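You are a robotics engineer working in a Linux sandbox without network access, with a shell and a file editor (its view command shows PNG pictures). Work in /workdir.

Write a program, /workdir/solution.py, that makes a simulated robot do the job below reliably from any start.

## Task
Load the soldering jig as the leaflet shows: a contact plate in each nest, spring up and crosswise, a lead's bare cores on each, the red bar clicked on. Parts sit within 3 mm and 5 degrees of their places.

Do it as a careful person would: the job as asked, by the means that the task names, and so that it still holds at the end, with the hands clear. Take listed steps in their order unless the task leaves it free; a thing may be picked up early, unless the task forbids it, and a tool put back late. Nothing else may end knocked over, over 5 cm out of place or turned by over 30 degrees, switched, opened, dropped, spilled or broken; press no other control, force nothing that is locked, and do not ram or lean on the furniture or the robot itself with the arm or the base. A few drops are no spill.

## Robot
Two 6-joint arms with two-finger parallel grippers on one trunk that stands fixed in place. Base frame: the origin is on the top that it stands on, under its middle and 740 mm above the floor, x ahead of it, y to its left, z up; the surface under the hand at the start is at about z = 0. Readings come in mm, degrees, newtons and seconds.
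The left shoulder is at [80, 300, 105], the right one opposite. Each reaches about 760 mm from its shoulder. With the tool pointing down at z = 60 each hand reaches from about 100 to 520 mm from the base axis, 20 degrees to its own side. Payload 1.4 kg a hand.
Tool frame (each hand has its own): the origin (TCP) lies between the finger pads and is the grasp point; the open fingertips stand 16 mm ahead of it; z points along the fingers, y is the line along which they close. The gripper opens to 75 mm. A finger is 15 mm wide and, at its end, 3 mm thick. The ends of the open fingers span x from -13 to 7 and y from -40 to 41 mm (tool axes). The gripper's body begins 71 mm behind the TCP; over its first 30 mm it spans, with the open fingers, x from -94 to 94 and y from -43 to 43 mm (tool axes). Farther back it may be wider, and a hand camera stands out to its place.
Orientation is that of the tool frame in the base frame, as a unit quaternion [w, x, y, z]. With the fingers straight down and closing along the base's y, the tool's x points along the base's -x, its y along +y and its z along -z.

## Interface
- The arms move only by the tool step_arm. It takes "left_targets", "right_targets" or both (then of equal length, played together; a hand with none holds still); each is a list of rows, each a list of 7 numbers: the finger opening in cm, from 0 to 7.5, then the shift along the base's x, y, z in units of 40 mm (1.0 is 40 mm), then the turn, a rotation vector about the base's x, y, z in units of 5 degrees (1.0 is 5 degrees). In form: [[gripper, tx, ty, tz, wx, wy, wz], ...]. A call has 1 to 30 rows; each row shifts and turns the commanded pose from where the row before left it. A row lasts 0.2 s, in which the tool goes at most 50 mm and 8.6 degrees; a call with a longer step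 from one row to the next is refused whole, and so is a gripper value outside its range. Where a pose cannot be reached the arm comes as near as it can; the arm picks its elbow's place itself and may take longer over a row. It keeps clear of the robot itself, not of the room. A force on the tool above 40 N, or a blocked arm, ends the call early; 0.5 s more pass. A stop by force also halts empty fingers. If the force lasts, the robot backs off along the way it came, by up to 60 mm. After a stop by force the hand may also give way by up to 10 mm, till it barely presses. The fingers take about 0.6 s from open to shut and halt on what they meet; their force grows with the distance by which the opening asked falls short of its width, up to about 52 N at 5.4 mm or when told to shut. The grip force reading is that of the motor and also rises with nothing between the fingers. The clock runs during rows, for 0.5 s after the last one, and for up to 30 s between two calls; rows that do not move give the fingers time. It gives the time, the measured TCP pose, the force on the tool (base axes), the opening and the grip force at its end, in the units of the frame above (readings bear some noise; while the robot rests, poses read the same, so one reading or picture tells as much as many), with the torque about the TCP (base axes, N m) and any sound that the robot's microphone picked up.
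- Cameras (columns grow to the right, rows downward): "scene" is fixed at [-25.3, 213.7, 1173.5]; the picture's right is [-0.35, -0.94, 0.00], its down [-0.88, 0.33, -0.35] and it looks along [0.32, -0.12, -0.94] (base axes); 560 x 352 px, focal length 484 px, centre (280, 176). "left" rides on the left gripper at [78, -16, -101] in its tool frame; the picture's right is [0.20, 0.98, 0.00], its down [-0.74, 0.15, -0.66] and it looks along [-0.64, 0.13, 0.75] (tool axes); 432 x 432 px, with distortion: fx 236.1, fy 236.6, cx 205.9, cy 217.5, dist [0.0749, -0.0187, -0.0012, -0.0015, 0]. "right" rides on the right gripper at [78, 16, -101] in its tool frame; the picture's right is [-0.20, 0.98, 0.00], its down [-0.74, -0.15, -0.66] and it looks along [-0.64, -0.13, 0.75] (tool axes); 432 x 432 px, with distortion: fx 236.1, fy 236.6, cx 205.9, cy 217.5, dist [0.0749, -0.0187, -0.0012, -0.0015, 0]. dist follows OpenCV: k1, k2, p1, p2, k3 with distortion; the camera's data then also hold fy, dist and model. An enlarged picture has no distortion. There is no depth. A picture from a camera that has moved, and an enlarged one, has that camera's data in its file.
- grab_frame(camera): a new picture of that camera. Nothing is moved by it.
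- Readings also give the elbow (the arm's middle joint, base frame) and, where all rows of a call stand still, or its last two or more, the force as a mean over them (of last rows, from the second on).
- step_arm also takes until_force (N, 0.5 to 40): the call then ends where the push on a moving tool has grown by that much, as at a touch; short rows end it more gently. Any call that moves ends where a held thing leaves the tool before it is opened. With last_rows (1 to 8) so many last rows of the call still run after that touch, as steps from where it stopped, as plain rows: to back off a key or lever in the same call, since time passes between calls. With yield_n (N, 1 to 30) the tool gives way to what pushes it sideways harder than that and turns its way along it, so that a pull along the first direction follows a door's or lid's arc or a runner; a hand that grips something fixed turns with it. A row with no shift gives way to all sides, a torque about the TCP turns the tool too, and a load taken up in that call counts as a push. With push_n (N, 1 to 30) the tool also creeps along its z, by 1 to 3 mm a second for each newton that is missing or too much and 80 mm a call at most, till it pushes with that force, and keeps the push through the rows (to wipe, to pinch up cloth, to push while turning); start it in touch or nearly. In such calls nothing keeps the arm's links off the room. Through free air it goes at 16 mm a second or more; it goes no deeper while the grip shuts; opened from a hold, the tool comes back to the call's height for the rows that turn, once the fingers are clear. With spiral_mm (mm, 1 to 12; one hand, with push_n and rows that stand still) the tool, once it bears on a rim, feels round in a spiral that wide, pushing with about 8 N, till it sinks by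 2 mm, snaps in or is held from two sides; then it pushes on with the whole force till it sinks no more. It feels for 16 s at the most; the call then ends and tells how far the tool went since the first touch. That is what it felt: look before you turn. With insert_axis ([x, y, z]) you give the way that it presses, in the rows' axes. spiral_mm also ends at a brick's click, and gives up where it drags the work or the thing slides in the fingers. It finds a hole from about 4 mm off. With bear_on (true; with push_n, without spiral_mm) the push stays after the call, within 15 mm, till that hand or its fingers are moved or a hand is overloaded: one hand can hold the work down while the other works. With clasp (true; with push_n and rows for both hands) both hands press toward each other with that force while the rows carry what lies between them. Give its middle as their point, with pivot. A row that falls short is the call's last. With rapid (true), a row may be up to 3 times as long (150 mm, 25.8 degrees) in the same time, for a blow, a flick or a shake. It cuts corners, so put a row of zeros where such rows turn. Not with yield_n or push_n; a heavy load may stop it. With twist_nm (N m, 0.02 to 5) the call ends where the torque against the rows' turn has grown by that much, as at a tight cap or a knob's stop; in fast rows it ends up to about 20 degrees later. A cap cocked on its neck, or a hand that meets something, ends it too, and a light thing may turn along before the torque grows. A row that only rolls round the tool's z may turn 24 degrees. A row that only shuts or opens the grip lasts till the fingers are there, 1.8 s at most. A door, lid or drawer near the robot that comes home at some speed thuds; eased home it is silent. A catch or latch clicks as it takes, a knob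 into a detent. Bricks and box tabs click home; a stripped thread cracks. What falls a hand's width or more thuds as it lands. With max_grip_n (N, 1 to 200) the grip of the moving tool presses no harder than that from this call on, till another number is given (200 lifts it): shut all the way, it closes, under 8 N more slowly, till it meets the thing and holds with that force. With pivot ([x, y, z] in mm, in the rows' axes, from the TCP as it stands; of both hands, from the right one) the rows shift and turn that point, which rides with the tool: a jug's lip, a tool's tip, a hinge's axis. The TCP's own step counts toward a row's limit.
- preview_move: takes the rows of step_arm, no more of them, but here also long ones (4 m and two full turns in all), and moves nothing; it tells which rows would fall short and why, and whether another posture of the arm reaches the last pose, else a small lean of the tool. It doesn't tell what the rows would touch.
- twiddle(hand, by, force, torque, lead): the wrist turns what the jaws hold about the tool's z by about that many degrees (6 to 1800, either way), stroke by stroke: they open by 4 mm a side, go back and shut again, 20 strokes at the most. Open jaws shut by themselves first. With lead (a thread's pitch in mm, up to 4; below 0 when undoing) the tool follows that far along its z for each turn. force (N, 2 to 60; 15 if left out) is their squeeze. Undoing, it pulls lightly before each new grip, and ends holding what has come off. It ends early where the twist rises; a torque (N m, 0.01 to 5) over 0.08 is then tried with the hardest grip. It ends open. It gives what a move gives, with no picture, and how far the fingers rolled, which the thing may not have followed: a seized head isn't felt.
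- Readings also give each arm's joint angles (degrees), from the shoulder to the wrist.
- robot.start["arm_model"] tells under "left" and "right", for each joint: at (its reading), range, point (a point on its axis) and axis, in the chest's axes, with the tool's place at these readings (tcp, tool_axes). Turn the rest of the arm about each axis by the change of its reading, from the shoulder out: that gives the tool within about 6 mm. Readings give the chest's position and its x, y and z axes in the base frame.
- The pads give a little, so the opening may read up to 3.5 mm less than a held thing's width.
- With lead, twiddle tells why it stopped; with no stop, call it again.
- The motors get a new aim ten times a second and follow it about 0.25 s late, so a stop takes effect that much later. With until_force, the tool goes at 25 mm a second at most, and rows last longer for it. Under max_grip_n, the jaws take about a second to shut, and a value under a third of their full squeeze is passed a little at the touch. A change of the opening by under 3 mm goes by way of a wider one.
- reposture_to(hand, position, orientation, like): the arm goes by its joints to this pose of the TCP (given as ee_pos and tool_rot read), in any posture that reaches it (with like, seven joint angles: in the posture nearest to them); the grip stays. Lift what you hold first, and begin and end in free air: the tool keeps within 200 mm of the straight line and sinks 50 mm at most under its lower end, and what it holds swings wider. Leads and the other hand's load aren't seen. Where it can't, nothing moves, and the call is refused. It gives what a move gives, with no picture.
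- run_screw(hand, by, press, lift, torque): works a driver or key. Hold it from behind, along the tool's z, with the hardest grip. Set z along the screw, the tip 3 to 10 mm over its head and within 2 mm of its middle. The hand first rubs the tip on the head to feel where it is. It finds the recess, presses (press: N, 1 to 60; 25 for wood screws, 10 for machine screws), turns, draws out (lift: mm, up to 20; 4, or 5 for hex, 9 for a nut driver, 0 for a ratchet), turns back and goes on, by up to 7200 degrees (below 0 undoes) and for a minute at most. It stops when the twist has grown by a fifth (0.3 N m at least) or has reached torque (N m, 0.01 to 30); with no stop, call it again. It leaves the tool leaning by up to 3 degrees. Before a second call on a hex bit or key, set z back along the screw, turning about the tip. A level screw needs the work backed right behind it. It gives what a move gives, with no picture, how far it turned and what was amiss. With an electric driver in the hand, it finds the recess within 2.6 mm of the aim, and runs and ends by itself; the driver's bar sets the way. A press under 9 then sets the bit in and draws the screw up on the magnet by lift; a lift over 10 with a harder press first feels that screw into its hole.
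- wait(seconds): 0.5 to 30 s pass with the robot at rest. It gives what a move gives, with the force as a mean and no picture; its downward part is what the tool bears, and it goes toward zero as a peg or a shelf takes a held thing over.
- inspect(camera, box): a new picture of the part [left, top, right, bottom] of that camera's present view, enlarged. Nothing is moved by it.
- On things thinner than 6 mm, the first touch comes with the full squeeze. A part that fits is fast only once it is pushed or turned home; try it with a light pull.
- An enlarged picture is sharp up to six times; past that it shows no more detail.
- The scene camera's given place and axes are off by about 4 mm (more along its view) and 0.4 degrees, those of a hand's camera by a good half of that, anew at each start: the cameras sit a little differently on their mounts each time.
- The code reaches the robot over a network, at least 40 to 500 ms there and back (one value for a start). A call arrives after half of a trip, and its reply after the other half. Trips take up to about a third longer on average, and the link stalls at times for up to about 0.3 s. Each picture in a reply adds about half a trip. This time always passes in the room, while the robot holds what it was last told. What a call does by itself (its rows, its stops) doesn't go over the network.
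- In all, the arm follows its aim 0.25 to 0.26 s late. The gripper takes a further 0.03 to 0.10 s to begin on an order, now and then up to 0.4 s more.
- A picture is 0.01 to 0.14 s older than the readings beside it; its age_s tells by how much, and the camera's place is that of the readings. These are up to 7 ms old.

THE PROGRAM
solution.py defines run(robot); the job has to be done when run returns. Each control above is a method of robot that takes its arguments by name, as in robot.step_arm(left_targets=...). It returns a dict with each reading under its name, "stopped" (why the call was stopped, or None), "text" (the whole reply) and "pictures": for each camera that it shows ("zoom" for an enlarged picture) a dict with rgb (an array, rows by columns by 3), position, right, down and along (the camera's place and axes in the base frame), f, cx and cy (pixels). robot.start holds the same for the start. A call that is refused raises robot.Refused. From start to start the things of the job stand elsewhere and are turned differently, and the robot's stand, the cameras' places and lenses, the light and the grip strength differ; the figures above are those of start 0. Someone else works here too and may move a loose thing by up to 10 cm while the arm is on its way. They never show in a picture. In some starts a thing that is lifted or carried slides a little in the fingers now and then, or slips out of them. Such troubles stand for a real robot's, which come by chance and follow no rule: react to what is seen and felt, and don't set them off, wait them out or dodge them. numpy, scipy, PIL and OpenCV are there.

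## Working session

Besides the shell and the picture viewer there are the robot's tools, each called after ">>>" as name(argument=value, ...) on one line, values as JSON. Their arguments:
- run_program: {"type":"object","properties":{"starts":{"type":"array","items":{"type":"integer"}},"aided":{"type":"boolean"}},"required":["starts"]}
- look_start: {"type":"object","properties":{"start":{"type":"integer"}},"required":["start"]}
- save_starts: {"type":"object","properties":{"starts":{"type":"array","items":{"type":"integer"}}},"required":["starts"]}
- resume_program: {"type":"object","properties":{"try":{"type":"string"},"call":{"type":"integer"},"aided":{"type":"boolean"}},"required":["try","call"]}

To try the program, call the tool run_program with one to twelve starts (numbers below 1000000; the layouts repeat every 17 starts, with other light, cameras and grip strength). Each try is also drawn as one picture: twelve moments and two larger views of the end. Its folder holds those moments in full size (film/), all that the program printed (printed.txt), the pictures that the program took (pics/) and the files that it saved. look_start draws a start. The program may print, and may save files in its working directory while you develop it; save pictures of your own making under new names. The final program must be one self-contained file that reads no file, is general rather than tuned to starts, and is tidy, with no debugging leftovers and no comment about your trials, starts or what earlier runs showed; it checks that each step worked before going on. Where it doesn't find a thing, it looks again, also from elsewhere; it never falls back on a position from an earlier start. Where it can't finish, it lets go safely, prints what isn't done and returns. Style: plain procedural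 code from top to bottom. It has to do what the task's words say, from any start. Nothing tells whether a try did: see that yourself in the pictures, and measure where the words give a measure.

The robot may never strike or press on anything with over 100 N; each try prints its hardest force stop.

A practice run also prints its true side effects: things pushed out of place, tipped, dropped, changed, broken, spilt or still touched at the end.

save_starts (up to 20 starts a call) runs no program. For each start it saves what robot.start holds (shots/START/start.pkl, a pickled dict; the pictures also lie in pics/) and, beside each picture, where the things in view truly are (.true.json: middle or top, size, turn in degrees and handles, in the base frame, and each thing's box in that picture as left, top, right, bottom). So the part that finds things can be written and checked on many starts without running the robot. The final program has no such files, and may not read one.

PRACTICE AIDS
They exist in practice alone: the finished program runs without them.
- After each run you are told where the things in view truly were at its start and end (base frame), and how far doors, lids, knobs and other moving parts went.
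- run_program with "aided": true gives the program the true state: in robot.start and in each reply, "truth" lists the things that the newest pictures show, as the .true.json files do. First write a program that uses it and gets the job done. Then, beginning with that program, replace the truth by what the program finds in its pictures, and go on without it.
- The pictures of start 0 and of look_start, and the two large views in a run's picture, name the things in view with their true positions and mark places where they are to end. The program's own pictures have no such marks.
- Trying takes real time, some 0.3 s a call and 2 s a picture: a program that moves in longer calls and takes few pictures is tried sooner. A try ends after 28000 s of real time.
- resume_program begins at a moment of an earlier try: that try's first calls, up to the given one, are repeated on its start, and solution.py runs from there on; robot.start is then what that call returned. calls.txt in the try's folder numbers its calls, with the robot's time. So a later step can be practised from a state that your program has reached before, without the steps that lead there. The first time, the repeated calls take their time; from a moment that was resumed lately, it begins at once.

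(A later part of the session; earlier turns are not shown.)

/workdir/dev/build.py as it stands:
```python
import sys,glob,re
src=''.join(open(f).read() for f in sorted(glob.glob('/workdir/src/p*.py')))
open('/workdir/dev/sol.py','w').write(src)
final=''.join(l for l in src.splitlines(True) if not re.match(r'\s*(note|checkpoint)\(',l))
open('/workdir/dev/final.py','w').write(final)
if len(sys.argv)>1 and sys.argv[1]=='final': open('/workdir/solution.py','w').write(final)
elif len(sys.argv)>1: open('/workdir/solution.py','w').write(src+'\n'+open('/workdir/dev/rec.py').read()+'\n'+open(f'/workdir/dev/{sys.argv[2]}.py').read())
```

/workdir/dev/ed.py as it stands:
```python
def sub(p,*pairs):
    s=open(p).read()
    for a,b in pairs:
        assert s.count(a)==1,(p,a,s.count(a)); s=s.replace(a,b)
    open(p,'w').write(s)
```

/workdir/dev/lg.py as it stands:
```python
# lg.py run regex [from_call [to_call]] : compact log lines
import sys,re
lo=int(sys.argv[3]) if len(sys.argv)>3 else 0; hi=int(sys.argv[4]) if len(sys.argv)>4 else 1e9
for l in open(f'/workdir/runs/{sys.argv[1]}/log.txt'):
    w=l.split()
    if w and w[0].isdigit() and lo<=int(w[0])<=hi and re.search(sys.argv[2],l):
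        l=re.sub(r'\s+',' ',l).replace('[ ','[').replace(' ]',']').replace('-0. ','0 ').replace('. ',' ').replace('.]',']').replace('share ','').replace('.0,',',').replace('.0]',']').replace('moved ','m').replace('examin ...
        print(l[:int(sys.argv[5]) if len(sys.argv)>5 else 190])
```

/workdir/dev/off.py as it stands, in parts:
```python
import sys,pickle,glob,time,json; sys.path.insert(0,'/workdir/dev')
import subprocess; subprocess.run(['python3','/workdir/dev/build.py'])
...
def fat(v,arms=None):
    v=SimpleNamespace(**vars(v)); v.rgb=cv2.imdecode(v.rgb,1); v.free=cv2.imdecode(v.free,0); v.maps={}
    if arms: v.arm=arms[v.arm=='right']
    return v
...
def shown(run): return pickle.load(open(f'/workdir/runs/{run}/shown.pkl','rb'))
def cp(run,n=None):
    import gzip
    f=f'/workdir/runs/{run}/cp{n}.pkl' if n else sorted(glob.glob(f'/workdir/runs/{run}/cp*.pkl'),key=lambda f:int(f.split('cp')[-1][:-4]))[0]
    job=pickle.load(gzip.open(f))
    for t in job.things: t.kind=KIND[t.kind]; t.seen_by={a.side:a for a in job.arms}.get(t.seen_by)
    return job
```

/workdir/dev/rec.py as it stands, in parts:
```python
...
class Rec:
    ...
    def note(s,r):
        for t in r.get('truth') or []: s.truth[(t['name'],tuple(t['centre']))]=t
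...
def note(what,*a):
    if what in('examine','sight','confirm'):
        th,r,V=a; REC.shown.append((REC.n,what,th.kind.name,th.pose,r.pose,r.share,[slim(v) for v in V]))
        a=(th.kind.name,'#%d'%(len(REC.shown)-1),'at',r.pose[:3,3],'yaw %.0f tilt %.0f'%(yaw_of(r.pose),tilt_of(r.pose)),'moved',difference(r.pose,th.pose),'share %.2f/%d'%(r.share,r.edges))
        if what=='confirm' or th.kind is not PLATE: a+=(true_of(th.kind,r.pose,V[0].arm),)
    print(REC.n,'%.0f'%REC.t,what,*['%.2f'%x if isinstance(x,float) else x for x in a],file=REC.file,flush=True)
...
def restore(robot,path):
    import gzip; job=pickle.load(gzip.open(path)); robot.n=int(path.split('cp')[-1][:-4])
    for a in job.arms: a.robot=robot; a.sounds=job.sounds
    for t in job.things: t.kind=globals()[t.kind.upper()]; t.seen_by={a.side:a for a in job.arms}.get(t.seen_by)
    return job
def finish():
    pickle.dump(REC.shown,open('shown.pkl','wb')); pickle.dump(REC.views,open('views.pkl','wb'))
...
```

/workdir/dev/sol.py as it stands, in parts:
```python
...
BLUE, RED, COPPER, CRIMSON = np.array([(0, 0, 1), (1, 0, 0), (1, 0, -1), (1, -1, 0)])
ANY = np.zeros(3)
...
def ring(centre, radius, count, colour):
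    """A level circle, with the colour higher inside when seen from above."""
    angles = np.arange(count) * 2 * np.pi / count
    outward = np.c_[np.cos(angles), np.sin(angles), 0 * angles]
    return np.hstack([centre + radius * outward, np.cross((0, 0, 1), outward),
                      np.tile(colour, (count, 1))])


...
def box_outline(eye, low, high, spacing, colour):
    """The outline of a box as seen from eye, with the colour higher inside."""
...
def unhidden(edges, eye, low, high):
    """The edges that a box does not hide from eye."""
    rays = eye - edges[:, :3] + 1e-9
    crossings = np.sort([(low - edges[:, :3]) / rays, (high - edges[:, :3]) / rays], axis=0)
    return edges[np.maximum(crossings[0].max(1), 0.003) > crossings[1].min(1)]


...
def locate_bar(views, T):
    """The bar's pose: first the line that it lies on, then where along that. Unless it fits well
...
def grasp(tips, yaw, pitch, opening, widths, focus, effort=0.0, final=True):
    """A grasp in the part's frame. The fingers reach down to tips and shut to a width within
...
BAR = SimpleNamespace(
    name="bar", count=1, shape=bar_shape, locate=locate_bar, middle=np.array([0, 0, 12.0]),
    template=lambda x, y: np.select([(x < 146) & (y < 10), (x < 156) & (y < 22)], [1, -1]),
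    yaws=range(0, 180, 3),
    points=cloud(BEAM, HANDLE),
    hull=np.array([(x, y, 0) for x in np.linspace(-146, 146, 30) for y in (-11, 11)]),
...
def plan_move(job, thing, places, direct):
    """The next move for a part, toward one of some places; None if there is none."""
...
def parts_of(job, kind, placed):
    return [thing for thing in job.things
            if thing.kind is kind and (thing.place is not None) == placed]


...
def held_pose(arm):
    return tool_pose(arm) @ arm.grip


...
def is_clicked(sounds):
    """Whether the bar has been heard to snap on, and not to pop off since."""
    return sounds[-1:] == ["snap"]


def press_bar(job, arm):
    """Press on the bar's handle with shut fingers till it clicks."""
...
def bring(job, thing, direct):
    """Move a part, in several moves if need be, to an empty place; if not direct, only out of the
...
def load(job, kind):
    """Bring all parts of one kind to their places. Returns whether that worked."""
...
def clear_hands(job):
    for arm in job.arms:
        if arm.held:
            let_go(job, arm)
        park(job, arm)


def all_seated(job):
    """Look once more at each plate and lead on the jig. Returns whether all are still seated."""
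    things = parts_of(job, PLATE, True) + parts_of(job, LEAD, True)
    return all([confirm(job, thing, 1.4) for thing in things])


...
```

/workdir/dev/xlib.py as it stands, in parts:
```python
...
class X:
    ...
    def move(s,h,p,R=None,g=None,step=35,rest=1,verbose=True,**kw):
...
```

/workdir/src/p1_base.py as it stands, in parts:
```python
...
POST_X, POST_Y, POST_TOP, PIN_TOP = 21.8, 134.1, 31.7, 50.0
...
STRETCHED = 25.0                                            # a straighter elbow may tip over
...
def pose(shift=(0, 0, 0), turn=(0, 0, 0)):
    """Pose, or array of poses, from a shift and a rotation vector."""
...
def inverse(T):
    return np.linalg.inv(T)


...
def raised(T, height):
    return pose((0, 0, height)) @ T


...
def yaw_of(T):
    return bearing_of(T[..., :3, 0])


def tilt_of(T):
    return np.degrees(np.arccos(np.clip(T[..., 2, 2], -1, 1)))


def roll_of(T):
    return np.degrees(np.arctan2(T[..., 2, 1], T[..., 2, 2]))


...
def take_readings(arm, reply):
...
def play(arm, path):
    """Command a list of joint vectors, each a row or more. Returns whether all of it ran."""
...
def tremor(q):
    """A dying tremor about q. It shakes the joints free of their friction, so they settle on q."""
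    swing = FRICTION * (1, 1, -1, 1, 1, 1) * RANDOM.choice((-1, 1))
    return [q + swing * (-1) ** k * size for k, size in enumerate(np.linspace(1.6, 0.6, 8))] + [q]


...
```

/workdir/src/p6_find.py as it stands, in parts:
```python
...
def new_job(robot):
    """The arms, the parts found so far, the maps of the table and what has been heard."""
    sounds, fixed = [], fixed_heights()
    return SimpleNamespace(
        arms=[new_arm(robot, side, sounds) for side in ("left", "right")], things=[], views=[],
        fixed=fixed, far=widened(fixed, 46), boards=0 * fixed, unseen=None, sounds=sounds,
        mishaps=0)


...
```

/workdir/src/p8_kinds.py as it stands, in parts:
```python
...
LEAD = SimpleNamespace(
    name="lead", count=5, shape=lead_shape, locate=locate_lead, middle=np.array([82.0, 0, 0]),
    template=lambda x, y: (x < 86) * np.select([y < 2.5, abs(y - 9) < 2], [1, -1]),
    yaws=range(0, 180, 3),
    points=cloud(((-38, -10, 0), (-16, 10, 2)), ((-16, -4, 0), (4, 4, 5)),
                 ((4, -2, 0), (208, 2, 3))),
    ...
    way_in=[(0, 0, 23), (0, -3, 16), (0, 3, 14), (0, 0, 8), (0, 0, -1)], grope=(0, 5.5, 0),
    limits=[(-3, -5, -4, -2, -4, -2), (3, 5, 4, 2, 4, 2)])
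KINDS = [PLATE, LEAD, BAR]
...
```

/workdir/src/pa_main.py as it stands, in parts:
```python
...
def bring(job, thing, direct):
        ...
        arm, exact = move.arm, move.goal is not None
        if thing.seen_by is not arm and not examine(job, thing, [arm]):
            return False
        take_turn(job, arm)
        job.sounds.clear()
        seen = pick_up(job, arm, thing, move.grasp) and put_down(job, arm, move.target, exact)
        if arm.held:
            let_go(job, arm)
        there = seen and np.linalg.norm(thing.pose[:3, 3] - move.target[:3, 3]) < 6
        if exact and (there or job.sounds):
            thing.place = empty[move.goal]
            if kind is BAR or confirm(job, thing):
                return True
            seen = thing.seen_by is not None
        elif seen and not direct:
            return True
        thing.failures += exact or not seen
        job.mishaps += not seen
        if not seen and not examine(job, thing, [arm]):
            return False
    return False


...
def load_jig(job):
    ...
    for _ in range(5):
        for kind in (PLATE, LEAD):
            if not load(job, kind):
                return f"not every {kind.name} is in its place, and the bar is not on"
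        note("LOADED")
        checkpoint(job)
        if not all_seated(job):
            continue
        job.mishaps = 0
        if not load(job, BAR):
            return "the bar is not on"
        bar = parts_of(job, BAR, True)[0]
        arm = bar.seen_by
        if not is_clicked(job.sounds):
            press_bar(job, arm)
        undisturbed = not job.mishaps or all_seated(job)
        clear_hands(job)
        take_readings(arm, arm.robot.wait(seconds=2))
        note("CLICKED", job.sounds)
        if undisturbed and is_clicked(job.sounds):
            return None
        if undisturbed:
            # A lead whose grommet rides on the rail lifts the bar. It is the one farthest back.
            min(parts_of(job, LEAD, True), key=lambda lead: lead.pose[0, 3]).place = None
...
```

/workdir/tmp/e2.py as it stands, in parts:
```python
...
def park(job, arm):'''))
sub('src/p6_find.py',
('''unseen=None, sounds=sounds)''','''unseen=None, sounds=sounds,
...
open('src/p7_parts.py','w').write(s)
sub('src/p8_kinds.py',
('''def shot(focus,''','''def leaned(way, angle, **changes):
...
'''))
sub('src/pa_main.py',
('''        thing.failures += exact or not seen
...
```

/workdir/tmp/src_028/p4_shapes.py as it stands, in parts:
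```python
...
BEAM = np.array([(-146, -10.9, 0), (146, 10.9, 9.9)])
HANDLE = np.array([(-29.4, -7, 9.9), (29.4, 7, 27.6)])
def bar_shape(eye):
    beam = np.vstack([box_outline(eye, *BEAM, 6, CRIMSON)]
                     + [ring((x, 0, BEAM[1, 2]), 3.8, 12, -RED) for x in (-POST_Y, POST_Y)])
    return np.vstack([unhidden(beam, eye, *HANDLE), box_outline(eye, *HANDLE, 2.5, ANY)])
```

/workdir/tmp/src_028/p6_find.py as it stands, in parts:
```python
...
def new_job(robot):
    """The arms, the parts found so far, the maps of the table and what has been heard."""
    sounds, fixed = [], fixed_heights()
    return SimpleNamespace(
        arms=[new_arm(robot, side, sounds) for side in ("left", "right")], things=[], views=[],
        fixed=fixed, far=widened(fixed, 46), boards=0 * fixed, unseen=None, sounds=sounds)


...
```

View /workdir/tmp/m.png

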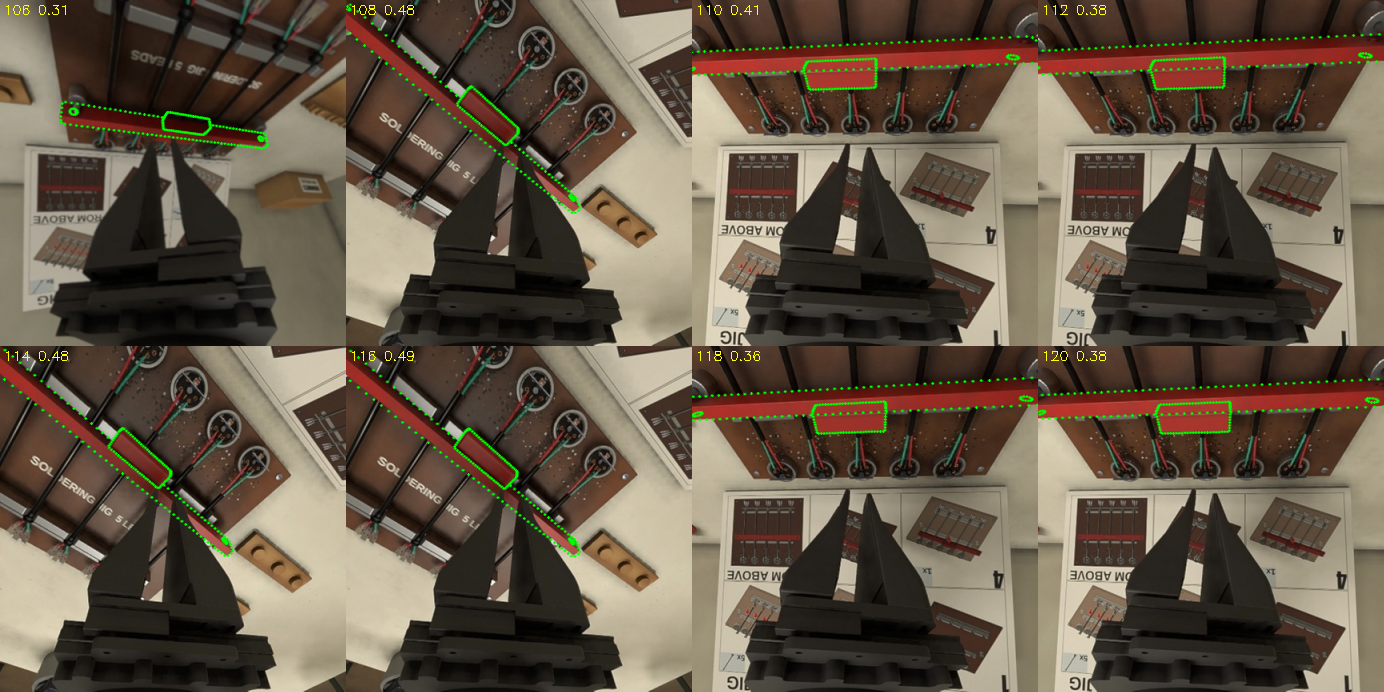

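```bash
cd /workdir; cat > tmp/e3.py <<'E'
import sys; sys.path.insert(0,'/workdir/dev')
from ed import sub
sub('src/p4_shapes.py',
('''    beam = np.vstack([box_outline(eye, *BEAM, 6, CRIMSON)]
                     + [ring((x, 0, BEAM[1, 2]), 3.8, 12, -RED) for x in (-POST_Y, POST_Y)])
    return np.vstack([unhidden(beam, eye, *HANDLE), box_outline(eye, *HANDLE, 2.5, ANY)])
''','''    face, colour = (BEAM[1, 2], -RED) if eye[2] > 0 else (0, RED)
    beam = np.vstack([box_outline(eye, *BEAM, 6, CRIMSON)]
                     + [ring((x, 0, face), 3.8, 12, colour) for x in (-POST_Y, POST_Y)])
    handle = box_outline(eye, *HANDLE, 2.5, ANY)
    return np.vstack([unhidden(beam, eye, *HANDLE), unhidden(handle, eye, *BEAM)])
'''))
E
python3 tmp/e3.py; cat > tmp/a.py <<'E'
import sys; sys.path.insert(0,'/workdir/dev')
from off import *
S=shown('028_start115'); out=[]
for i in (98,106,107,108,110,112,118):
    n,what,k,T0,T,share,V=S[i][:7]; v=[fat(x) for x in V]; t=time.time()
    if T0[2,3]<5 and i>100: T0=raised(T0,32)
    r=locate_bar(v,T0); print(i,'%.2f'%r.share,r.pose[:3,3],'roll %.0f yaw %.0f'%(roll_of(r.pose),yaw_of(r.pose)),'%.1fs'%(time.time()-t))
    if i==108: P=r.pose
job=cp('028_start115',501); bar=[t for t in job.things if t.kind is BAR][0]; bar.pose=P
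sol.note=lambda *a:print(*a)
t=time.time(); m=plan_move(job,bar,BAR.places,True); print(time.time()-t,m.arm.side,m.target[:3,3],roll_of(m.target),yaw_of(m.target),inverse(m.grasp.hand)[:3,3],m.grasp.hand, tilt_of(m.target@m.grasp.hand), tilt_of(P@m.grasp.hand))
E
python3 tmp/a.py; sed -n '556,564p' runs/028_start115/calls.txt
```

```text
98 0.58 [  23.61 -429.63    1.89] roll -1 yaw 157 2.3s
106 0.34 [23.99 -3.63 45.43] roll -84 yaw -90 12.8s
107 0.33 [23.98 -4.15 45.87] roll -85 yaw -90 12.5s
108 0.48 [26.12 -5.13 44.48] roll 81 yaw 90 11.2s
110 0.48 [27.96 -5.5  40.07] roll 87 yaw 90 11.5s
112 0.48 [26.05 -4.27 42.7 ] roll 86 yaw 90 12.9s
118 0.48 [27.17 -4.37 40.98] roll 87 yaw 90 12.4s
  option 0 11 98 3.5887971183463994
3.8091037273406982 left [-103.07  583.15    7.36] 42.0 -178.29498196453653 [  0.5 -13.8  14. ] [[ 1.  -0.  -0.  -0.5]
 [-0.  -0.  -1.  14. ]
 [ 0.   1.  -0.  13.8]
 [ 0.   0.   0.   1. ]] 132.0 171.19109199603983
556 1066.3 s step_arm
557 1066.5 s inspect
558 1066.8 s inspect
559 1070.8 s step_arm
560 1071.0 s inspect
561 1072.5 s step_arm
562 1072.7 s inspect
563 1076.7 s step_arm
564 1076.8 s inspect
```

```bash
cd /workdir; cat > dev/t_bar2.py <<'E'
BIAS=[0]
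_check=check_grip
def check_grip(arm):
    r=_check(arm)
    if BIAS[0] and arm.held.kind is BAR: arm.grip=arm.grip@pose((BIAS[0],0,0))
    return r
_sight=sight_part
def sight_part(arm,kind,T,focus,spread):
    if BIAS[0] and arm.held and abs(held_pose(arm)[2,3]-T[2,3])<1e-6 and getattr(arm,'biased',None) is arm.grasp: T=T@pose((-BIAS[0],0,0))
    if arm.held: arm.biased=arm.grasp
    else: arm.biased=None
    return _sight(arm,kind,T,focus,spread)
_put=put_down
def put_down(job,arm,target,exact):
    if not exact and BIAS[0]>10: arm.grip=arm.grip@pose((-BIAS[0],0,0)); BIAS[0]=0
    return _put(job,arm,target,exact)
def click(job):
    note('load',load(job,BAR)); bar=parts_of(job,BAR,True)[0]
    if not is_clicked(job.sounds): press_bar(job,bar.seen_by)
    note('CLICKED',job.sounds,job.mishaps); return bar
def run(robot):
    robot=Rec(robot)
    try:
        job=restore(robot,'/workdir/runs/028_start115/cp501.pkl'); job.mishaps=0; robot.n=566
        for a in job.arms:
            a.limits[0,2]=STRETCHED; take_readings(a,robot.start); a.aim,a.aim_q=a.read,a.q; a.opening=12
            play(a,tremor(a.q)); a.aim,a.aim_q=a.read,a.q
        bar=parts_of(job,BAR,False)[0]; bar.pose=pose((24,3,34),(0,0,90)); bar.seen_by=None
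        bar=click(job); note('ALL',all_seated(job),job.sounds)
        for bias in (7,15):
            bar.place=None; note('OFF',bring(job,bar,False)); BIAS[0]=bias
            bar=click(job); BIAS[0]=0
        note('ALL',all_seated(job),job.sounds); clear_hands(job)
    except Exception: note(traceback.format_exc()); print(traceback.format_exc())
    finish()
E
python3 dev/build.py dev t_bar2
```

```text
(no output)
```

>>> resume_program(try="028_start115", call=566, aided=true)

```text
start 115: the program ran to its end; ended at 1902 s after 442 calls; force stops 0; side effects: none; picture: runs/029_start115/film.png
truly, at the start (base frame, mm): riveted contact plate middle [459.0, -125.0, 12.0], turned -146.0 degrees; stripped lead middle [214.0, 652.0, 5.0], turned 55.0 degrees; riveted contact plate middle [315.0, 64.0, 19.0], turned -60.0 degrees; stripped lead middle [320.0, 502.0, 21.0], turned -99.0 degrees; riveted contact plate middle [318.0, 186.0, 19.0], turned -52.0 degrees; stripped lead middle [313.0, 456.0, 21.0], turned -99.0 degrees; riveted contact plate middle [223.0, -56.0, 7.0], turned 118.0 degrees; stripped lead middle [306.0, 409.0, 21.0], turned -99.0 degrees; stripped lead middle [299.0, 363.0, 21.0], turned -99.0 degrees; clamp bar middle [400.0, -279.0, 14.0], turned -23.0 degrees; lead rack middle [312.0, 456.0, 11.0], turned -99.0 degrees; plate board middle [426.0, -113.0, 9.0], turned -87.0 degrees; plate board middle [320.0, -115.0, 9.0], turned -90.0 degrees; shut rosin tin middle [630.0, -360.0, 11.0], turned -65.0 degrees; half-used wire spool middle [660.0, -250.0, 14.0], turned 110.0 degrees; taped grommet carton middle [650.0, 650.0, 43.0], turned -94.0 degrees
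truly, at the end (base frame, mm): riveted contact plate middle [496.0, 250.0, 29.0], turned 179.0 degrees; stripped lead middle [187.0, 481.0, 5.0], turned -15.0 degrees; riveted contact plate middle [496.0, 50.0, 29.0], turned -180.0 degrees; stripped lead middle [366.0, 50.0, 27.0], turned -90.0 degrees; riveted contact plate middle [495.0, 101.0, 29.0], turned 180.0 degrees; stripped lead middle [366.0, 200.0, 27.0], turned -90.0 degrees; stripped lead middle [366.0, 100.0, 27.0], turned -90.0 degrees; riveted contact plate middle [495.0, 199.0, 29.0], turned -180.0 degrees; stripped lead middle [366.0, 150.0, 27.0], turned -90.0 degrees; clamp bar middle [399.0, 150.0, 45.0], turned 90.0 degrees; lead rack middle [312.0, 456.0, 11.0], turned -99.0 degrees; plate board middle [320.0, -115.0, 9.0], turned -90.0 degrees; plate board middle [426.0, -113.0, 9.0], turned -87.0 degrees; shut rosin tin middle [630.0, -360.0, 11.0], turned -65.0 degrees
```

```bash
cd /workdir; python3 dev/lg.py 029_start115 '.' 0 2000 150 | grep -v -E 'align|hover|option|checkpoint|at grasp|lifted' | cut -c1-150
```

```text
573 1091 ex bar #0 at [26.1 -6.2 41.6] yaw 90 tilt 86 m[2.1 -9.2 7.6 0 85.7 0.4] 0.48/344 TRUE [417, 144, 43] y90.0 t84 
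573 1091 plan bar left None [-7.5 580.4 7.4] tilt 42 [-0.5 14 13.8 0 127.3 127.3] 38 
575 1112 sight bar #1 at [25.2 -6.7 43.4] yaw 90 tilt 85 m[-0.9 -0.4 1.8 -0.4 -0.9 -0.4] 0.57/90 TRUE [417, 144, 43] y90.0 t84 
577 1118 shut 27.30 
579 1119 sight bar #2 at [26.3 -8.2 67.2] yaw 90 tilt 85 m[0 -0.8 -2.3 -0.8 -0.2 -0.7] 0.57/63 TRUE [417, 143, 70] y90.0 t85 
581 1125 sight bar #3 at [-10.8 575.5 30.6] yaw 171 tilt 43 m[0.7 2.7 -2.3 1.1 0 0.4] 0.55/67 TRUE [366, 732, 38] y171.0 t46 
585 1132 sight bar #4 at [-1.5 579.2 -3.9] yaw 171 tilt 44 m[7.9 0.6 -14.5 -2 0.7 0.5] 0.46/86 TRUE [366, 721, 14] y171.0 t0 
585 1132 left [6 -1.3 -11.2 -2.4 0.9 0.3] 
656 1235 spotted b[-12 568 12]0.65 
661 1254 ex bar #5 at [-13 572.9 4.5] yaw 170 tilt 1 m[-1 4.9 4.5 0.7 -0.3 -0.6] 0.63/398 TRUE [366, 721, 14] y171.0 t0 
661 1254 plan bar left 1 [21.8 0 31.7] tilt 0 [4.6 0 29.2 0 20 0] 28 
663 1263 sight bar #6 at [-12.2 573.7 3.7] yaw 171 tilt 2 m[0.8 0.7 -0.8 -2.6 -0.2 0.8] 0.61/116 TRUE [366, 721, 14] y171.0 t0 
667 1274 shut 15.60 
669 1275 sight bar #7 at [-12.2 572.3 28.1] yaw 171 tilt 3 m[0.6 -0.8 0.9 -0.2 -0.2 -0.2] 0.62/59 TRUE [366, 722, 40] y171.0 t4 
672 1281 sight bar #8 at [16.3 4.6 64.1] yaw 90 tilt 2 m[0 -0.1 0.4 0.2 0 -0.1] 0.64/59 TRUE [394, 154, 79] y90.0 t3 
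684 1303 sight bar #9 at [21.5 -0.7 33] yaw 90 tilt 0 m[0.1 0 0.1 0.2 0 0.1] 0.65/59 TRUE [399, 150, 48] y90.0 t1 
684 1303 down [-1.2 -0.2 -0.5] [-0.3 -0.7 1.3 -0.3 -0.1 0.2] 
688 1306 sight bar #10 at [21.8 -0.2 33.6] yaw 90 tilt 0 m[0.3 0.5 0.6 0.3 -0.1 -0] 0.58/125 TRUE [399, 150, 46] y90.0 t0 
688 1306 left [0 -0.2 1.9 -0.1 -0.2 0.1] 
688 1306 load True 
692 1313 press 0 [21.4 -0.2 76.8] [1 0.2 0.9] 
693 1314 ! None ['heard: snap'] snap 
693 1314 press 3 [22 0.9 75.8] [0.7 -0.4 3.9] 
694 1315 CLICKED ['snap'] 0 
697 1318 cf plate #11 at [118.9 -0.5 22.9] yaw 180 tilt 0 m[0.6 -0.5 0.9 0.1 -0.3 -0.5] 0.40/109 TRUE [496, 149, 29] y180.0 t0 
700 1322 cf plate #12 at [120.4 101.1 22.2] yaw 178 tilt 4 m[2.1 1.1 0.2 3.3 -1.2 -1.9] 0.44/106 TRUE [496, 251, 30] y180.0 t7 
703 1324 cf plate #13 at [120.3 101 22.3] yaw 178 tilt 3 m[2 1 0.3 3.2 -1.3 -1.9] 0.43/106 TRUE [496, 251, 30] y180.0 t7 
706 1326 cf plate #14 at [119.1 49.1 22] yaw -180 tilt 1 m[0.8 -0.9 0 0.2 -0.6 0.2] 0.45/104 TRUE [495, 199, 29] y-180.0 t0 
709 1330 cf plate #15 at [118.7 -50.2 22.4] yaw 180 tilt 0 m[0.4 -0.2 0.4 0.5 0 -0] 0.48/112 TRUE [495, 101, 29] y180.0 t0 
712 1333 cf plate #16 at [119.7 -100.7 22.6] yaw -180 tilt 1 m[1.4 -0.7 0.6 0.1 -0.5 0.4] 0.47/113 TRUE [496, 50, 29] y-180.0 t0 
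715 1336 cf lead #17 at [-92.4 100 28.4] yaw -0 tilt 17 m[0.4 0 -0.6 17.4 -0.2 -0.1] 0.67/71 TRUE [366, 250, 28] y-90.0 t6 
718 1339 cf lead #18 at [-93 99.9 29.6] yaw 0 tilt 5 m[-0.2 -0.1 0.6 5.5 0.4 0.2] 0.58/69 TRUE [366, 250, 28] y-90.0 t6 
721 1342 cf lead #19 at [-92.6 50 28.5] yaw 0 tilt 0 m[0.2 0 -0.5 0.1 0 0.1] 0.60/69 TRUE [366, 200, 27] y-90.0 t0 
724 1345 cf lead #20 at [-92.6 0 28.7] yaw 0 tilt 0 m[0.2 0 -0.3 0.1 0.1 0.1] 0.57/70 TRUE [366, 150, 27] y-90.0 t0 
727 1348 cf lead #21 at [-92.6 -50 28.4] yaw 0 tilt 0 m[0.2 0 -0.6 0.2 0 0.1] 0.58/69 TRUE [366, 100, 27] y-90.0 t0 
730 1351 cf lead #22 at [-92.3 -100 28.4] yaw 0 tilt 0 m[0.5 0 -0.6 0.2 0.1 0.1] 0.61/70 TRUE [366, 50, 27] y-90.0 t0 
730 1351 ALL False ['snap'] 
730 1351 plan bar left None [-186.3 -23.5 0] tilt 0 [0.5 0 28.5 0 0 0] 28 
732 1371 sight bar #23 at [22.2 0 33.4] yaw 90 tilt 0 m[0.5 0.2 -0.2 0.2 0.4 -0.1] 0.56/115 TRUE [399, 150, 45] y90.0 t0 
734 1376 shut 15.20 
735 1377 ! None ['heard: pop'] pop 
736 1377 sight bar #24 at [23.4 -0.5 61] yaw 90 tilt 0 m[-0.5 -0.1 -0.2 -0.1 0 -0] 0.56/53 TRUE [400, 150, 73] y90.0 t0 
738 1384 sight bar #25 at [-185.9 -23.6 34.4] yaw -86 tilt 1 m[-0.4 -0.2 -1.8 -0.3 1 -0.5] 0.60/54 TRUE [192, 128, 48] y-86.0 t0 
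742 1391 sight bar #26 at [-187.5 -23.8 -0.3] yaw -86 tilt 2 m[-0.4 -0.3 -1.5 0.7 1.3 -0] 0.64/118 TRUE [190, 128, 14] y-86.0 t0 
742 1391 left [-1.2 -0.3 -0.3 0.3 1.5 0.5] 
742 1391 OFF True 
742 1391 plan lead left None [-211.5 255.2 6.5] tilt 9 [56.5 1.6 10.6 -8.7 0 -0] 16 
744 1410 sight lead #27 at [-92 100.6 28.5] yaw -0 tilt 17 m[0.4 0.7 0.2 0 0.1 0] 0.61/87 TRUE [366, 250, 28] y-90.0 t6 
746 1415 shut 5.10 
748 1416 sight lead #28 at [-91.3 99.4 58.8] yaw 0 tilt 17 m[-0.7 0.2 0.1 0 0.2 0] 0.65/72 TRUE [368, 250, 59] y-90.0 t6 
750 1420 sight lead #29 at [-210.3 254.1 42.9] yaw 75 tilt 9 m[1.8 6.6 0.2 -0.2 0 0.1] 0.66/72 TRUE [189, 481, 39] y-15.0 t3 
754 1427 sight lead #30 at [-211 253.9 8.5] yaw 75 tilt 9 m[0.1 0 0 -0.1 0 0] 0.57/93 TRUE [187, 481, 5] y-15.0 t1 
754 1427 left [0.5 -1.3 2 0.2 0.1 0.4] 
754 1427 plan bar left 1 [21.8 0 31.7] tilt 0 [0.5 0 28.5 0 0 0] 28 
756 1437 sight bar #31 at [-187.5 -25.2 -0.7] yaw -86 tilt 1 m[0 -1.4 -0.4 0.3 -0.6 -0.2] 0.66/116 TRUE [190, 128, 14] y-86.0 t0 
758 1442 shut 15.40 
760 1443 sight bar #32 at [-185.4 -27.5 29.1] yaw -85 tilt 1 m[0.6 0.4 0.4 -0.1 0.1 -0.2] 0.61/50 TRUE [192, 125, 43] y-86.0 t1 
763 1450 sight bar #33 at [18.6 -7.1 64.4] yaw 90 tilt 1 m[-0.1 -0.3 0.1 0.1 -0.1 0.1] 0.68/51 TRUE [397, 142, 79] y90.0 t1 
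775 1472 sight bar #34 at [22.9 -6.7 47.4] yaw 90 tilt 1 m[0.1 0.2 -0.1 0.3 -0.1 0.2] 0.66/51 TRUE [400, 142, 62] y90.0 t1 
775 1472 down [-1.4 1.1 7.6] [1.1 0.3 15.7 -0.3 -1.4 0.1] 
785 1490 sight bar #35 at [21.4 0.8 31.7] yaw 90 tilt 0 m[0 0 -0.3 -0.2 -0.1 0] 0.69/51 TRUE [399, 149, 47] y90.0 t0 
785 1490 down [-1 1.1 0.6] [-0.4 7.8 0 -0.2 0 -0] 
791 1503 sight bar #36 at [21.4 0.6 31.7] yaw 90 tilt 0 m[0 0 -0.2 -0.2 -0.1 0] 0.72/51 TRUE [399, 149, 47] y90.0 t1 
791 1503 down [-0.4 1 -1.1] [-0.5 7.6 0 -0.3 0.1 0] 
805 1529 sight bar #37 at [20.3 1 35.6] yaw 90 tilt 2 m[-0.1 0 -0.1 -0.3 -0.1 -0] 0.71/51 TRUE [398, 149, 51] y90.0 t2 
805 1529 down [-0.3 7.8 2.6] [-1.5 8 4.2 1.9 -0.3 0.3] 
811 1543 sight bar #38 at [20.3 1.2 36.8] yaw 90 tilt 3 m[0 0 -0.1 -0.2 -0.1 -0] 0.71/51 TRUE [398, 149, 52] y90.0 t3 
811 1543 down [1 8.2 3.5] [-1.5 8.1 5.4 2.5 -0.6 0.2] 
815 1546 sight bar #39 at [22.2 7.9 37.2] yaw 90 tilt 4 m[2 -0.3 0.1 -0.4 -3.1 -0.5] 0.57/142 TRUE [399, 150, 46] y90.0 t0 
815 1546 left [0.4 7.9 5.5 2.1 -3.7 -0.2] 
815 1546 plan bar left 1 [21.8 0 31.7] tilt 0 [-0.5 0 28.5 0 0 180] 28 
817 1556 sight bar #40 at [21.8 -1 30.9] yaw 90 tilt 8 m[-0.5 -8.9 -6.3 -1.7 11.4 0.4] 0.58/106 TRUE [399, 150, 46] y90.0 t0 
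819 1563 shut 15.60 
820 1563 sight bar #41 at [21 1.2 32.6] yaw 90 tilt 9 m[0.6 2.2 1.6 1.9 0.7 -0.1] 0.52/53 TRUE [400, 150, 47] y90.0 t8 
823 1565 sight bar #42 at [23.6 -6.5 62] yaw 91 tilt 1 m[-0.1 -0.2 -0.2 -0.4 -0.1 -0] 0.60/53 TRUE [401, 144, 76] y90.0 t2 
833 1584 sight bar #43 at [21.7 -0.4 33.3] yaw 90 tilt 0 m[-0.1 -0.1 0.1 -0.6 0 -0.2] 0.50/53 TRUE [399, 149, 47] y90.0 t1 
833 1584 down [1 1 0.3] [-0.2 6.6 1.6 0.3 0 0.1] 
839 1597 sight bar #44 at [21.6 -0.5 33.9] yaw 90 tilt 1 m[0.1 0 0 -0.3 0 -0] 0.53/53 TRUE [398, 149, 48] y90.0 t1 
839 1597 down [0.3 2.4 -0.3] [-0.2 6.5 2.3 0.9 -0.2 0.1] 
853 1622 sight bar #45 at [21.7 -1.4 32.3] yaw 90 tilt 1 m[-0.2 -1.1 -0.5 0.5 -0.2 -0.2] 0.55/52 TRUE [399, 150, 47] y90.0 t1 
853 1622 down [1.8 -0.6 1.6] [-0.1 5.6 0.7 0.7 -0.1 -0.1] 
859 1634 sight bar #46 at [22 0.1 33.2] yaw 90 tilt 0 m[0.1 1.2 0.1 -0.4 0 0] 0.54/54 TRUE [399, 150, 48] y90.0 t1 
859 1634 down [-1.7 -0.6 0.9] [0.2 7.1 1.5 -0.2 -0.3 -0.1] 
873 1659 sight bar #47 at [23.8 -16.2 42] yaw 90 tilt 2 m[-0.2 -1.1 0.6 -0.5 0.1 -0.2] 0.57/52 TRUE [401, 135, 56] y90.0 t3 
873 1659 down [-2.1 0.9 3.1] [2 -9.2 10.1 -2.2 -0.9 -0.2] 
878 1667 sight bar #48 at [21.9 1.5 33.2] yaw 90 tilt 0 m[-1 -5 3.9 -0.8 0.9 0.8] 0.55/117 TRUE [399, 150, 46] y90.0 t0 
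878 1667 left [0.1 2.5 2.3 0 -7.6 0] 
878 1667 load True 
882 1678 press 0 [23.4 -0.6 78.7] [1.9 -1.3 1.7] 
883 1679 ! None ['heard: snap'] snap 
883 1679 press 3 [22.5 -0.3 76.6] [0.1 -0.6 1.6] 
884 1680 CLICKED ['snap'] 0 
884 1680 plan bar left None [-187.4 4.6 0] tilt 0 [0.5 0 28.5 0 0 0] 28 
886 1694 sight bar #49 at [21.3 0.9 29.8] yaw 90 tilt 1 m[-0.6 -0.6 -3.4 -1.2 0.3 -0.1] 0.54/124 TRUE [399, 150, 45] y90.0 t0 
889 1703 shut 15.40 
890 1704 ! None ['heard: pop'] pop 
891 1704 sight bar #50 at [22.5 0 56] yaw 90 tilt 1 m[-0.7 -1.1 0.1 -0.4 0 0.1] 0.62/52 TRUE [400, 150, 71] y90.0 t0 
893 1710 sight bar #51 at [-184.8 5 37] yaw -93 tilt 1 m[-0.3 -0.4 0.7 -1.3 0.3 -0.2] 0.56/52 TRUE [192, 158, 51] y-93.0 t1 
897 1717 sight bar #52 at [-187.9 5.5 -0.5] yaw -93 tilt 2 m[-0.8 0.6 -1.2 0.7 1.3 -0.2] 0.63/116 TRUE [190, 158, 14] y-93.0 t0 
897 1717 left [-0.5 0.9 -0.5 0.6 1.6 0.2] 
897 1717 OFF True 
897 1717 plan bar left 1 [21.8 0 31.7] tilt 0 [0.5 0 28.5 0 0 0] 28 
899 1722 sight bar #53 at [-187.3 5.4 -1.4] yaw -93 tilt 1 m[0.6 -0.1 -0.9 0.3 -0.9 0.2] 0.69/116 TRUE [190, 158, 14] y-93.0 t0 
901 1727 shut 15.50 
903 1728 sight bar #54 at [-185.1 3.1 27.9] yaw -93 tilt 1 m[0.4 -0.6 0.8 -0.4 0 -0.3] 0.62/51 TRUE [192, 156, 42] y-93.0 t1 
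906 1736 sight bar #55 at [20.4 -13.4 67.1] yaw 90 tilt 1 m[-0.2 -0.3 0.7 0.3 -0.1 0.1] 0.61/50 TRUE [398, 135, 82] y90.0 t1 
918 1757 sight bar #56 at [25.3 -23.7 41.9] yaw 90 tilt 4 m[0 0 -0.4 -0.5 0 0.1] 0.60/50 TRUE [403, 126, 57] y90.0 t3 
918 1757 down [1.2 0.9 3] [3.4 -8.7 9.2 -3.6 -1.1 0.2] 
932 1783 sight bar #57 at [23 -10.1 47.2] yaw 90 tilt 2 m[-0.1 0 0 0 -0.1 0.1] 0.62/50 TRUE [400, 139, 62] y90.0 t2 
932 1783 down [-0.9 1.3 7.7] [1.2 4.9 15.3 -0.8 -1.5 -0.1] 
946 1807 sight bar #58 at [26.2 -28.6 42.5] yaw 90 tilt 3 m[0.1 -0.1 0.2 -0.3 -0.1 -0.1] 0.57/50 TRUE [404, 121, 57] y90.0 t3 
946 1807 down [-0.5 1.5 2.8] [4.4 -13.7 10 -3.2 -0.9 0.2] 
949 1816 sight bar #59 at [-185.8 7.6 34.7] yaw -93 tilt 1 m[-0.2 0.5 0.3 -0.6 0.3 -0.1] 0.56/50 TRUE [192, 159, 49] y-93.0 t1 
953 1822 sight bar #60 at [-185.5 4.3 -0.6] yaw -93 tilt 1 m[0 0.4 -1.2 0.6 0 0] 0.64/116 TRUE [191, 156, 14] y-93.0 t0 
953 1822 left [1.9 -1.1 0.8 -0.1 0.1 0.5] 
953 1822 plan bar left 1 [21.8 0 31.7] tilt 0 [0.5 0 28.5 0 0 0] 28 
955 1826 sight bar #61 at [-185.9 3.6 -0.9] yaw -93 tilt 1 m[-0.4 -0.7 -0.2 0.1 -0.3 -0.1] 0.77/115 TRUE [191, 156, 14] y-93.0 t0 
958 1834 shut 15.60 
960 1835 sight bar #62 at [-183.5 2.1 28] yaw -93 tilt 0 m[0.4 0.5 0.5 -0.4 0 -0.2] 0.55/50 TRUE [194, 153, 42] y-93.0 t1 
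963 1842 sight bar #63 at [20.8 -0.5 66.6] yaw 90 tilt 0 m[-0.2 0.4 0.4 -0.1 -0.1 0.2] 0.59/50 TRUE [399, 148, 81] y90.0 t1 
973 1861 sight bar #64 at [21.1 0.5 32.7] yaw 90 tilt 0 m[-0.1 0.1 0 0.1 -0.1 0.1] 0.66/51 TRUE [399, 149, 47] y90.0 t1 
973 1861 down [-0.7 0.8 0.1] [-0.7 0.5 1 0 -0.1 0.2] 
977 1864 sight bar #65 at [21.1 0.7 31.2] yaw 90 tilt 1 m[0 0.2 -1.5 -0.7 0.6 -0.1] 0.63/124 TRUE [399, 150, 46] y90.0 t0 
977 1864 left [-0.7 0.7 -0.5 -0.7 0.5 0.1] 
977 1864 load True 
981 1870 press 0 [23.2 0.7 77.1] [1.9 -1.2 1.6] 
982 1871 ! None ['heard: snap'] snap 
982 1871 press 3 [23.2 0.2 75.7] [1.9 -0.6 5.5] 
983 1872 CLICKED ['snap'] 0 
986 1874 cf plate #66 at [118.2 -0.7 21.4] yaw 180 tilt 0 m[-0.1 -0.7 -0.6 -0.3 0.2 -0.2] 0.44/125 TRUE [496, 149, 29] y180.0 t0 
989 1876 cf plate #67 at [117.8 49.4 20.8] yaw 180 tilt 0 m[-0.5 -0.6 -1.2 0.4 -0.2 -0.1] 0.45/126 TRUE [495, 199, 29] y-180.0 t0 
992 1879 cf plate #68 at [117.9 -49.3 21.9] yaw 180 tilt 1 m[-0.4 0.7 -0.1 0.5 0.4 -0.4] 0.57/125 TRUE [495, 101, 29] y180.0 t0 
995 1881 cf plate #69 at [118.9 -100.1 21.7] yaw -180 tilt 0 m[0.6 -0.1 -0.3 -0.3 0 0.2] 0.52/125 TRUE [496, 50, 29] y-180.0 t0 
998 1888 cf lead #70 at [-92.5 50 28.4] yaw 0 tilt 1 m[0.3 0 -0.6 0.7 0 0] 0.60/68 TRUE [366, 200, 27] y-90.0 t0 
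1001 1890 cf lead #71 at [-92.6 0 28.6] yaw 0 tilt 0 m[0.2 0 -0.4 0.2 0.1 0.1] 0.57/70 TRUE [366, 150, 27] y-90.0 t0 
1004 1893 cf lead #72 at [-92.7 -50.1 28.4] yaw 0 tilt 0 m[0.1 -0.1 -0.6 0.1 0 0.1] 0.58/68 TRUE [366, 100, 27] y-90.0 t0 
1007 1896 cf lead #73 at [-92.3 -100.1 28.3] yaw 0 tilt 0 m[0.5 -0.1 -0.7 0.1 0.1 0.1] 0.67/71 TRUE [366, 50, 27] y-90.0 t0 
1007 1896 ALL True ['snap'] 
```

```bash
cd /workdir; python3 dev/lg.py 028_start115 'confirm' 466 500 130 | head -3; cat > tmp/e4.py <<'E'
import sys; sys.path.insert(0,'/workdir/dev')
from ed import sub
sub('src/p6_find.py',('''unseen=None, sounds=sounds,
        mishaps=0)''','''unseen=None, sounds=sounds)'''))
sub('src/p8_kinds.py',('''[(-3, -5, -4, -2, -4, -2), (3, 5, 4, 2, 4, 2)]''','''[(-3, -9, -4, -2, -4, -2), (3, 9, 4, 2, 4, 2)]'''))
sub('src/pa_main.py',
('''        job.mishaps += not seen
''',''),
('''        job.mishaps = 0
''',''),
('''not job.mishaps or all_seated(job)''','''all_seated(job)'''),
('''        there = seen and np.linalg.norm(thing.pose[:3, 3] - move.target[:3, 3]) < 6
''','''        if kind is not LEAD and tilt_of(move.target) > 15:
            seen = False    # left leaning, it has fallen over since
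        there = seen and np.linalg.norm(thing.pose[:3, 3] - move.target[:3, 3]) < 10
'''))
E
python3 tmp/e4.py; python3 dev/build.py dev t_job; python3 dev/lint.py | grep -v shadows; sed -i 's/^    tot={}/    tot={}/' tmp/q.py; timeout 550 python3 tmp/q.py
```

```text
466 924 cf lead #87 at [-92.4 -100 28.6] yaw 0 tilt 1 m[0.4 0 -0.4 0.6 0.1 0.1] 0.64/71 TRUE [366, 50, 27] y-90.0 t0 
469 927 cf plate #88 at [119 -1 22.5] yaw -180 tilt 1 m[0.7 -1 0.5 0.2 -0.5 0.5] 0.49/106 TRUE [496, 149, 29] y-180.0 t0 
472 930 cf plate #89 at [118.8 99.9 22.8] yaw -180 tilt 1 m[0.5 -0.1 0.8 0.3 -0.5 0.1] 0.43/104 TRUE [496, 250, 29] y180.0 t0 
unused globals set()
unused local fingertip_shape {'eye'}
fields never read {None}
long [] lines 1940
0 plate 7 / 40 [(571, -257, 106), (172, -256, -15), (158, -320, -3), (144, -293, -7)]
3 plate 1 / 66 [(543, -8, -172)]
7 plate 8 / 70 [(123, -140, 13), (120, -180, 24), (142, -205, 12), (130, -215, 17)]
9 bar 5 / 26 [(129, -254, -68), (151, -301, -93), (151, -289, -103), (127, -198, -81)]
13 plate 3 / 63 [(508, -75, -145), (549, -153, -146), (541, -121, -157)]
14 lead 4 / 21 [(474, 791, 39), (446, 810, 51), (466, 807, 29), (414, 823, 29)]
15 plate 1 / 51 [(115, -15, 107)]
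16 plate 10 / 41 [(167, -262, -14), (138, -330, 3), (142, -259, 0), (161, -282, -10)]
{'plate': [np.int64(30), 945], 'lead': [np.int64(4), 415], 'bar': [np.int64(5), 396]}
```

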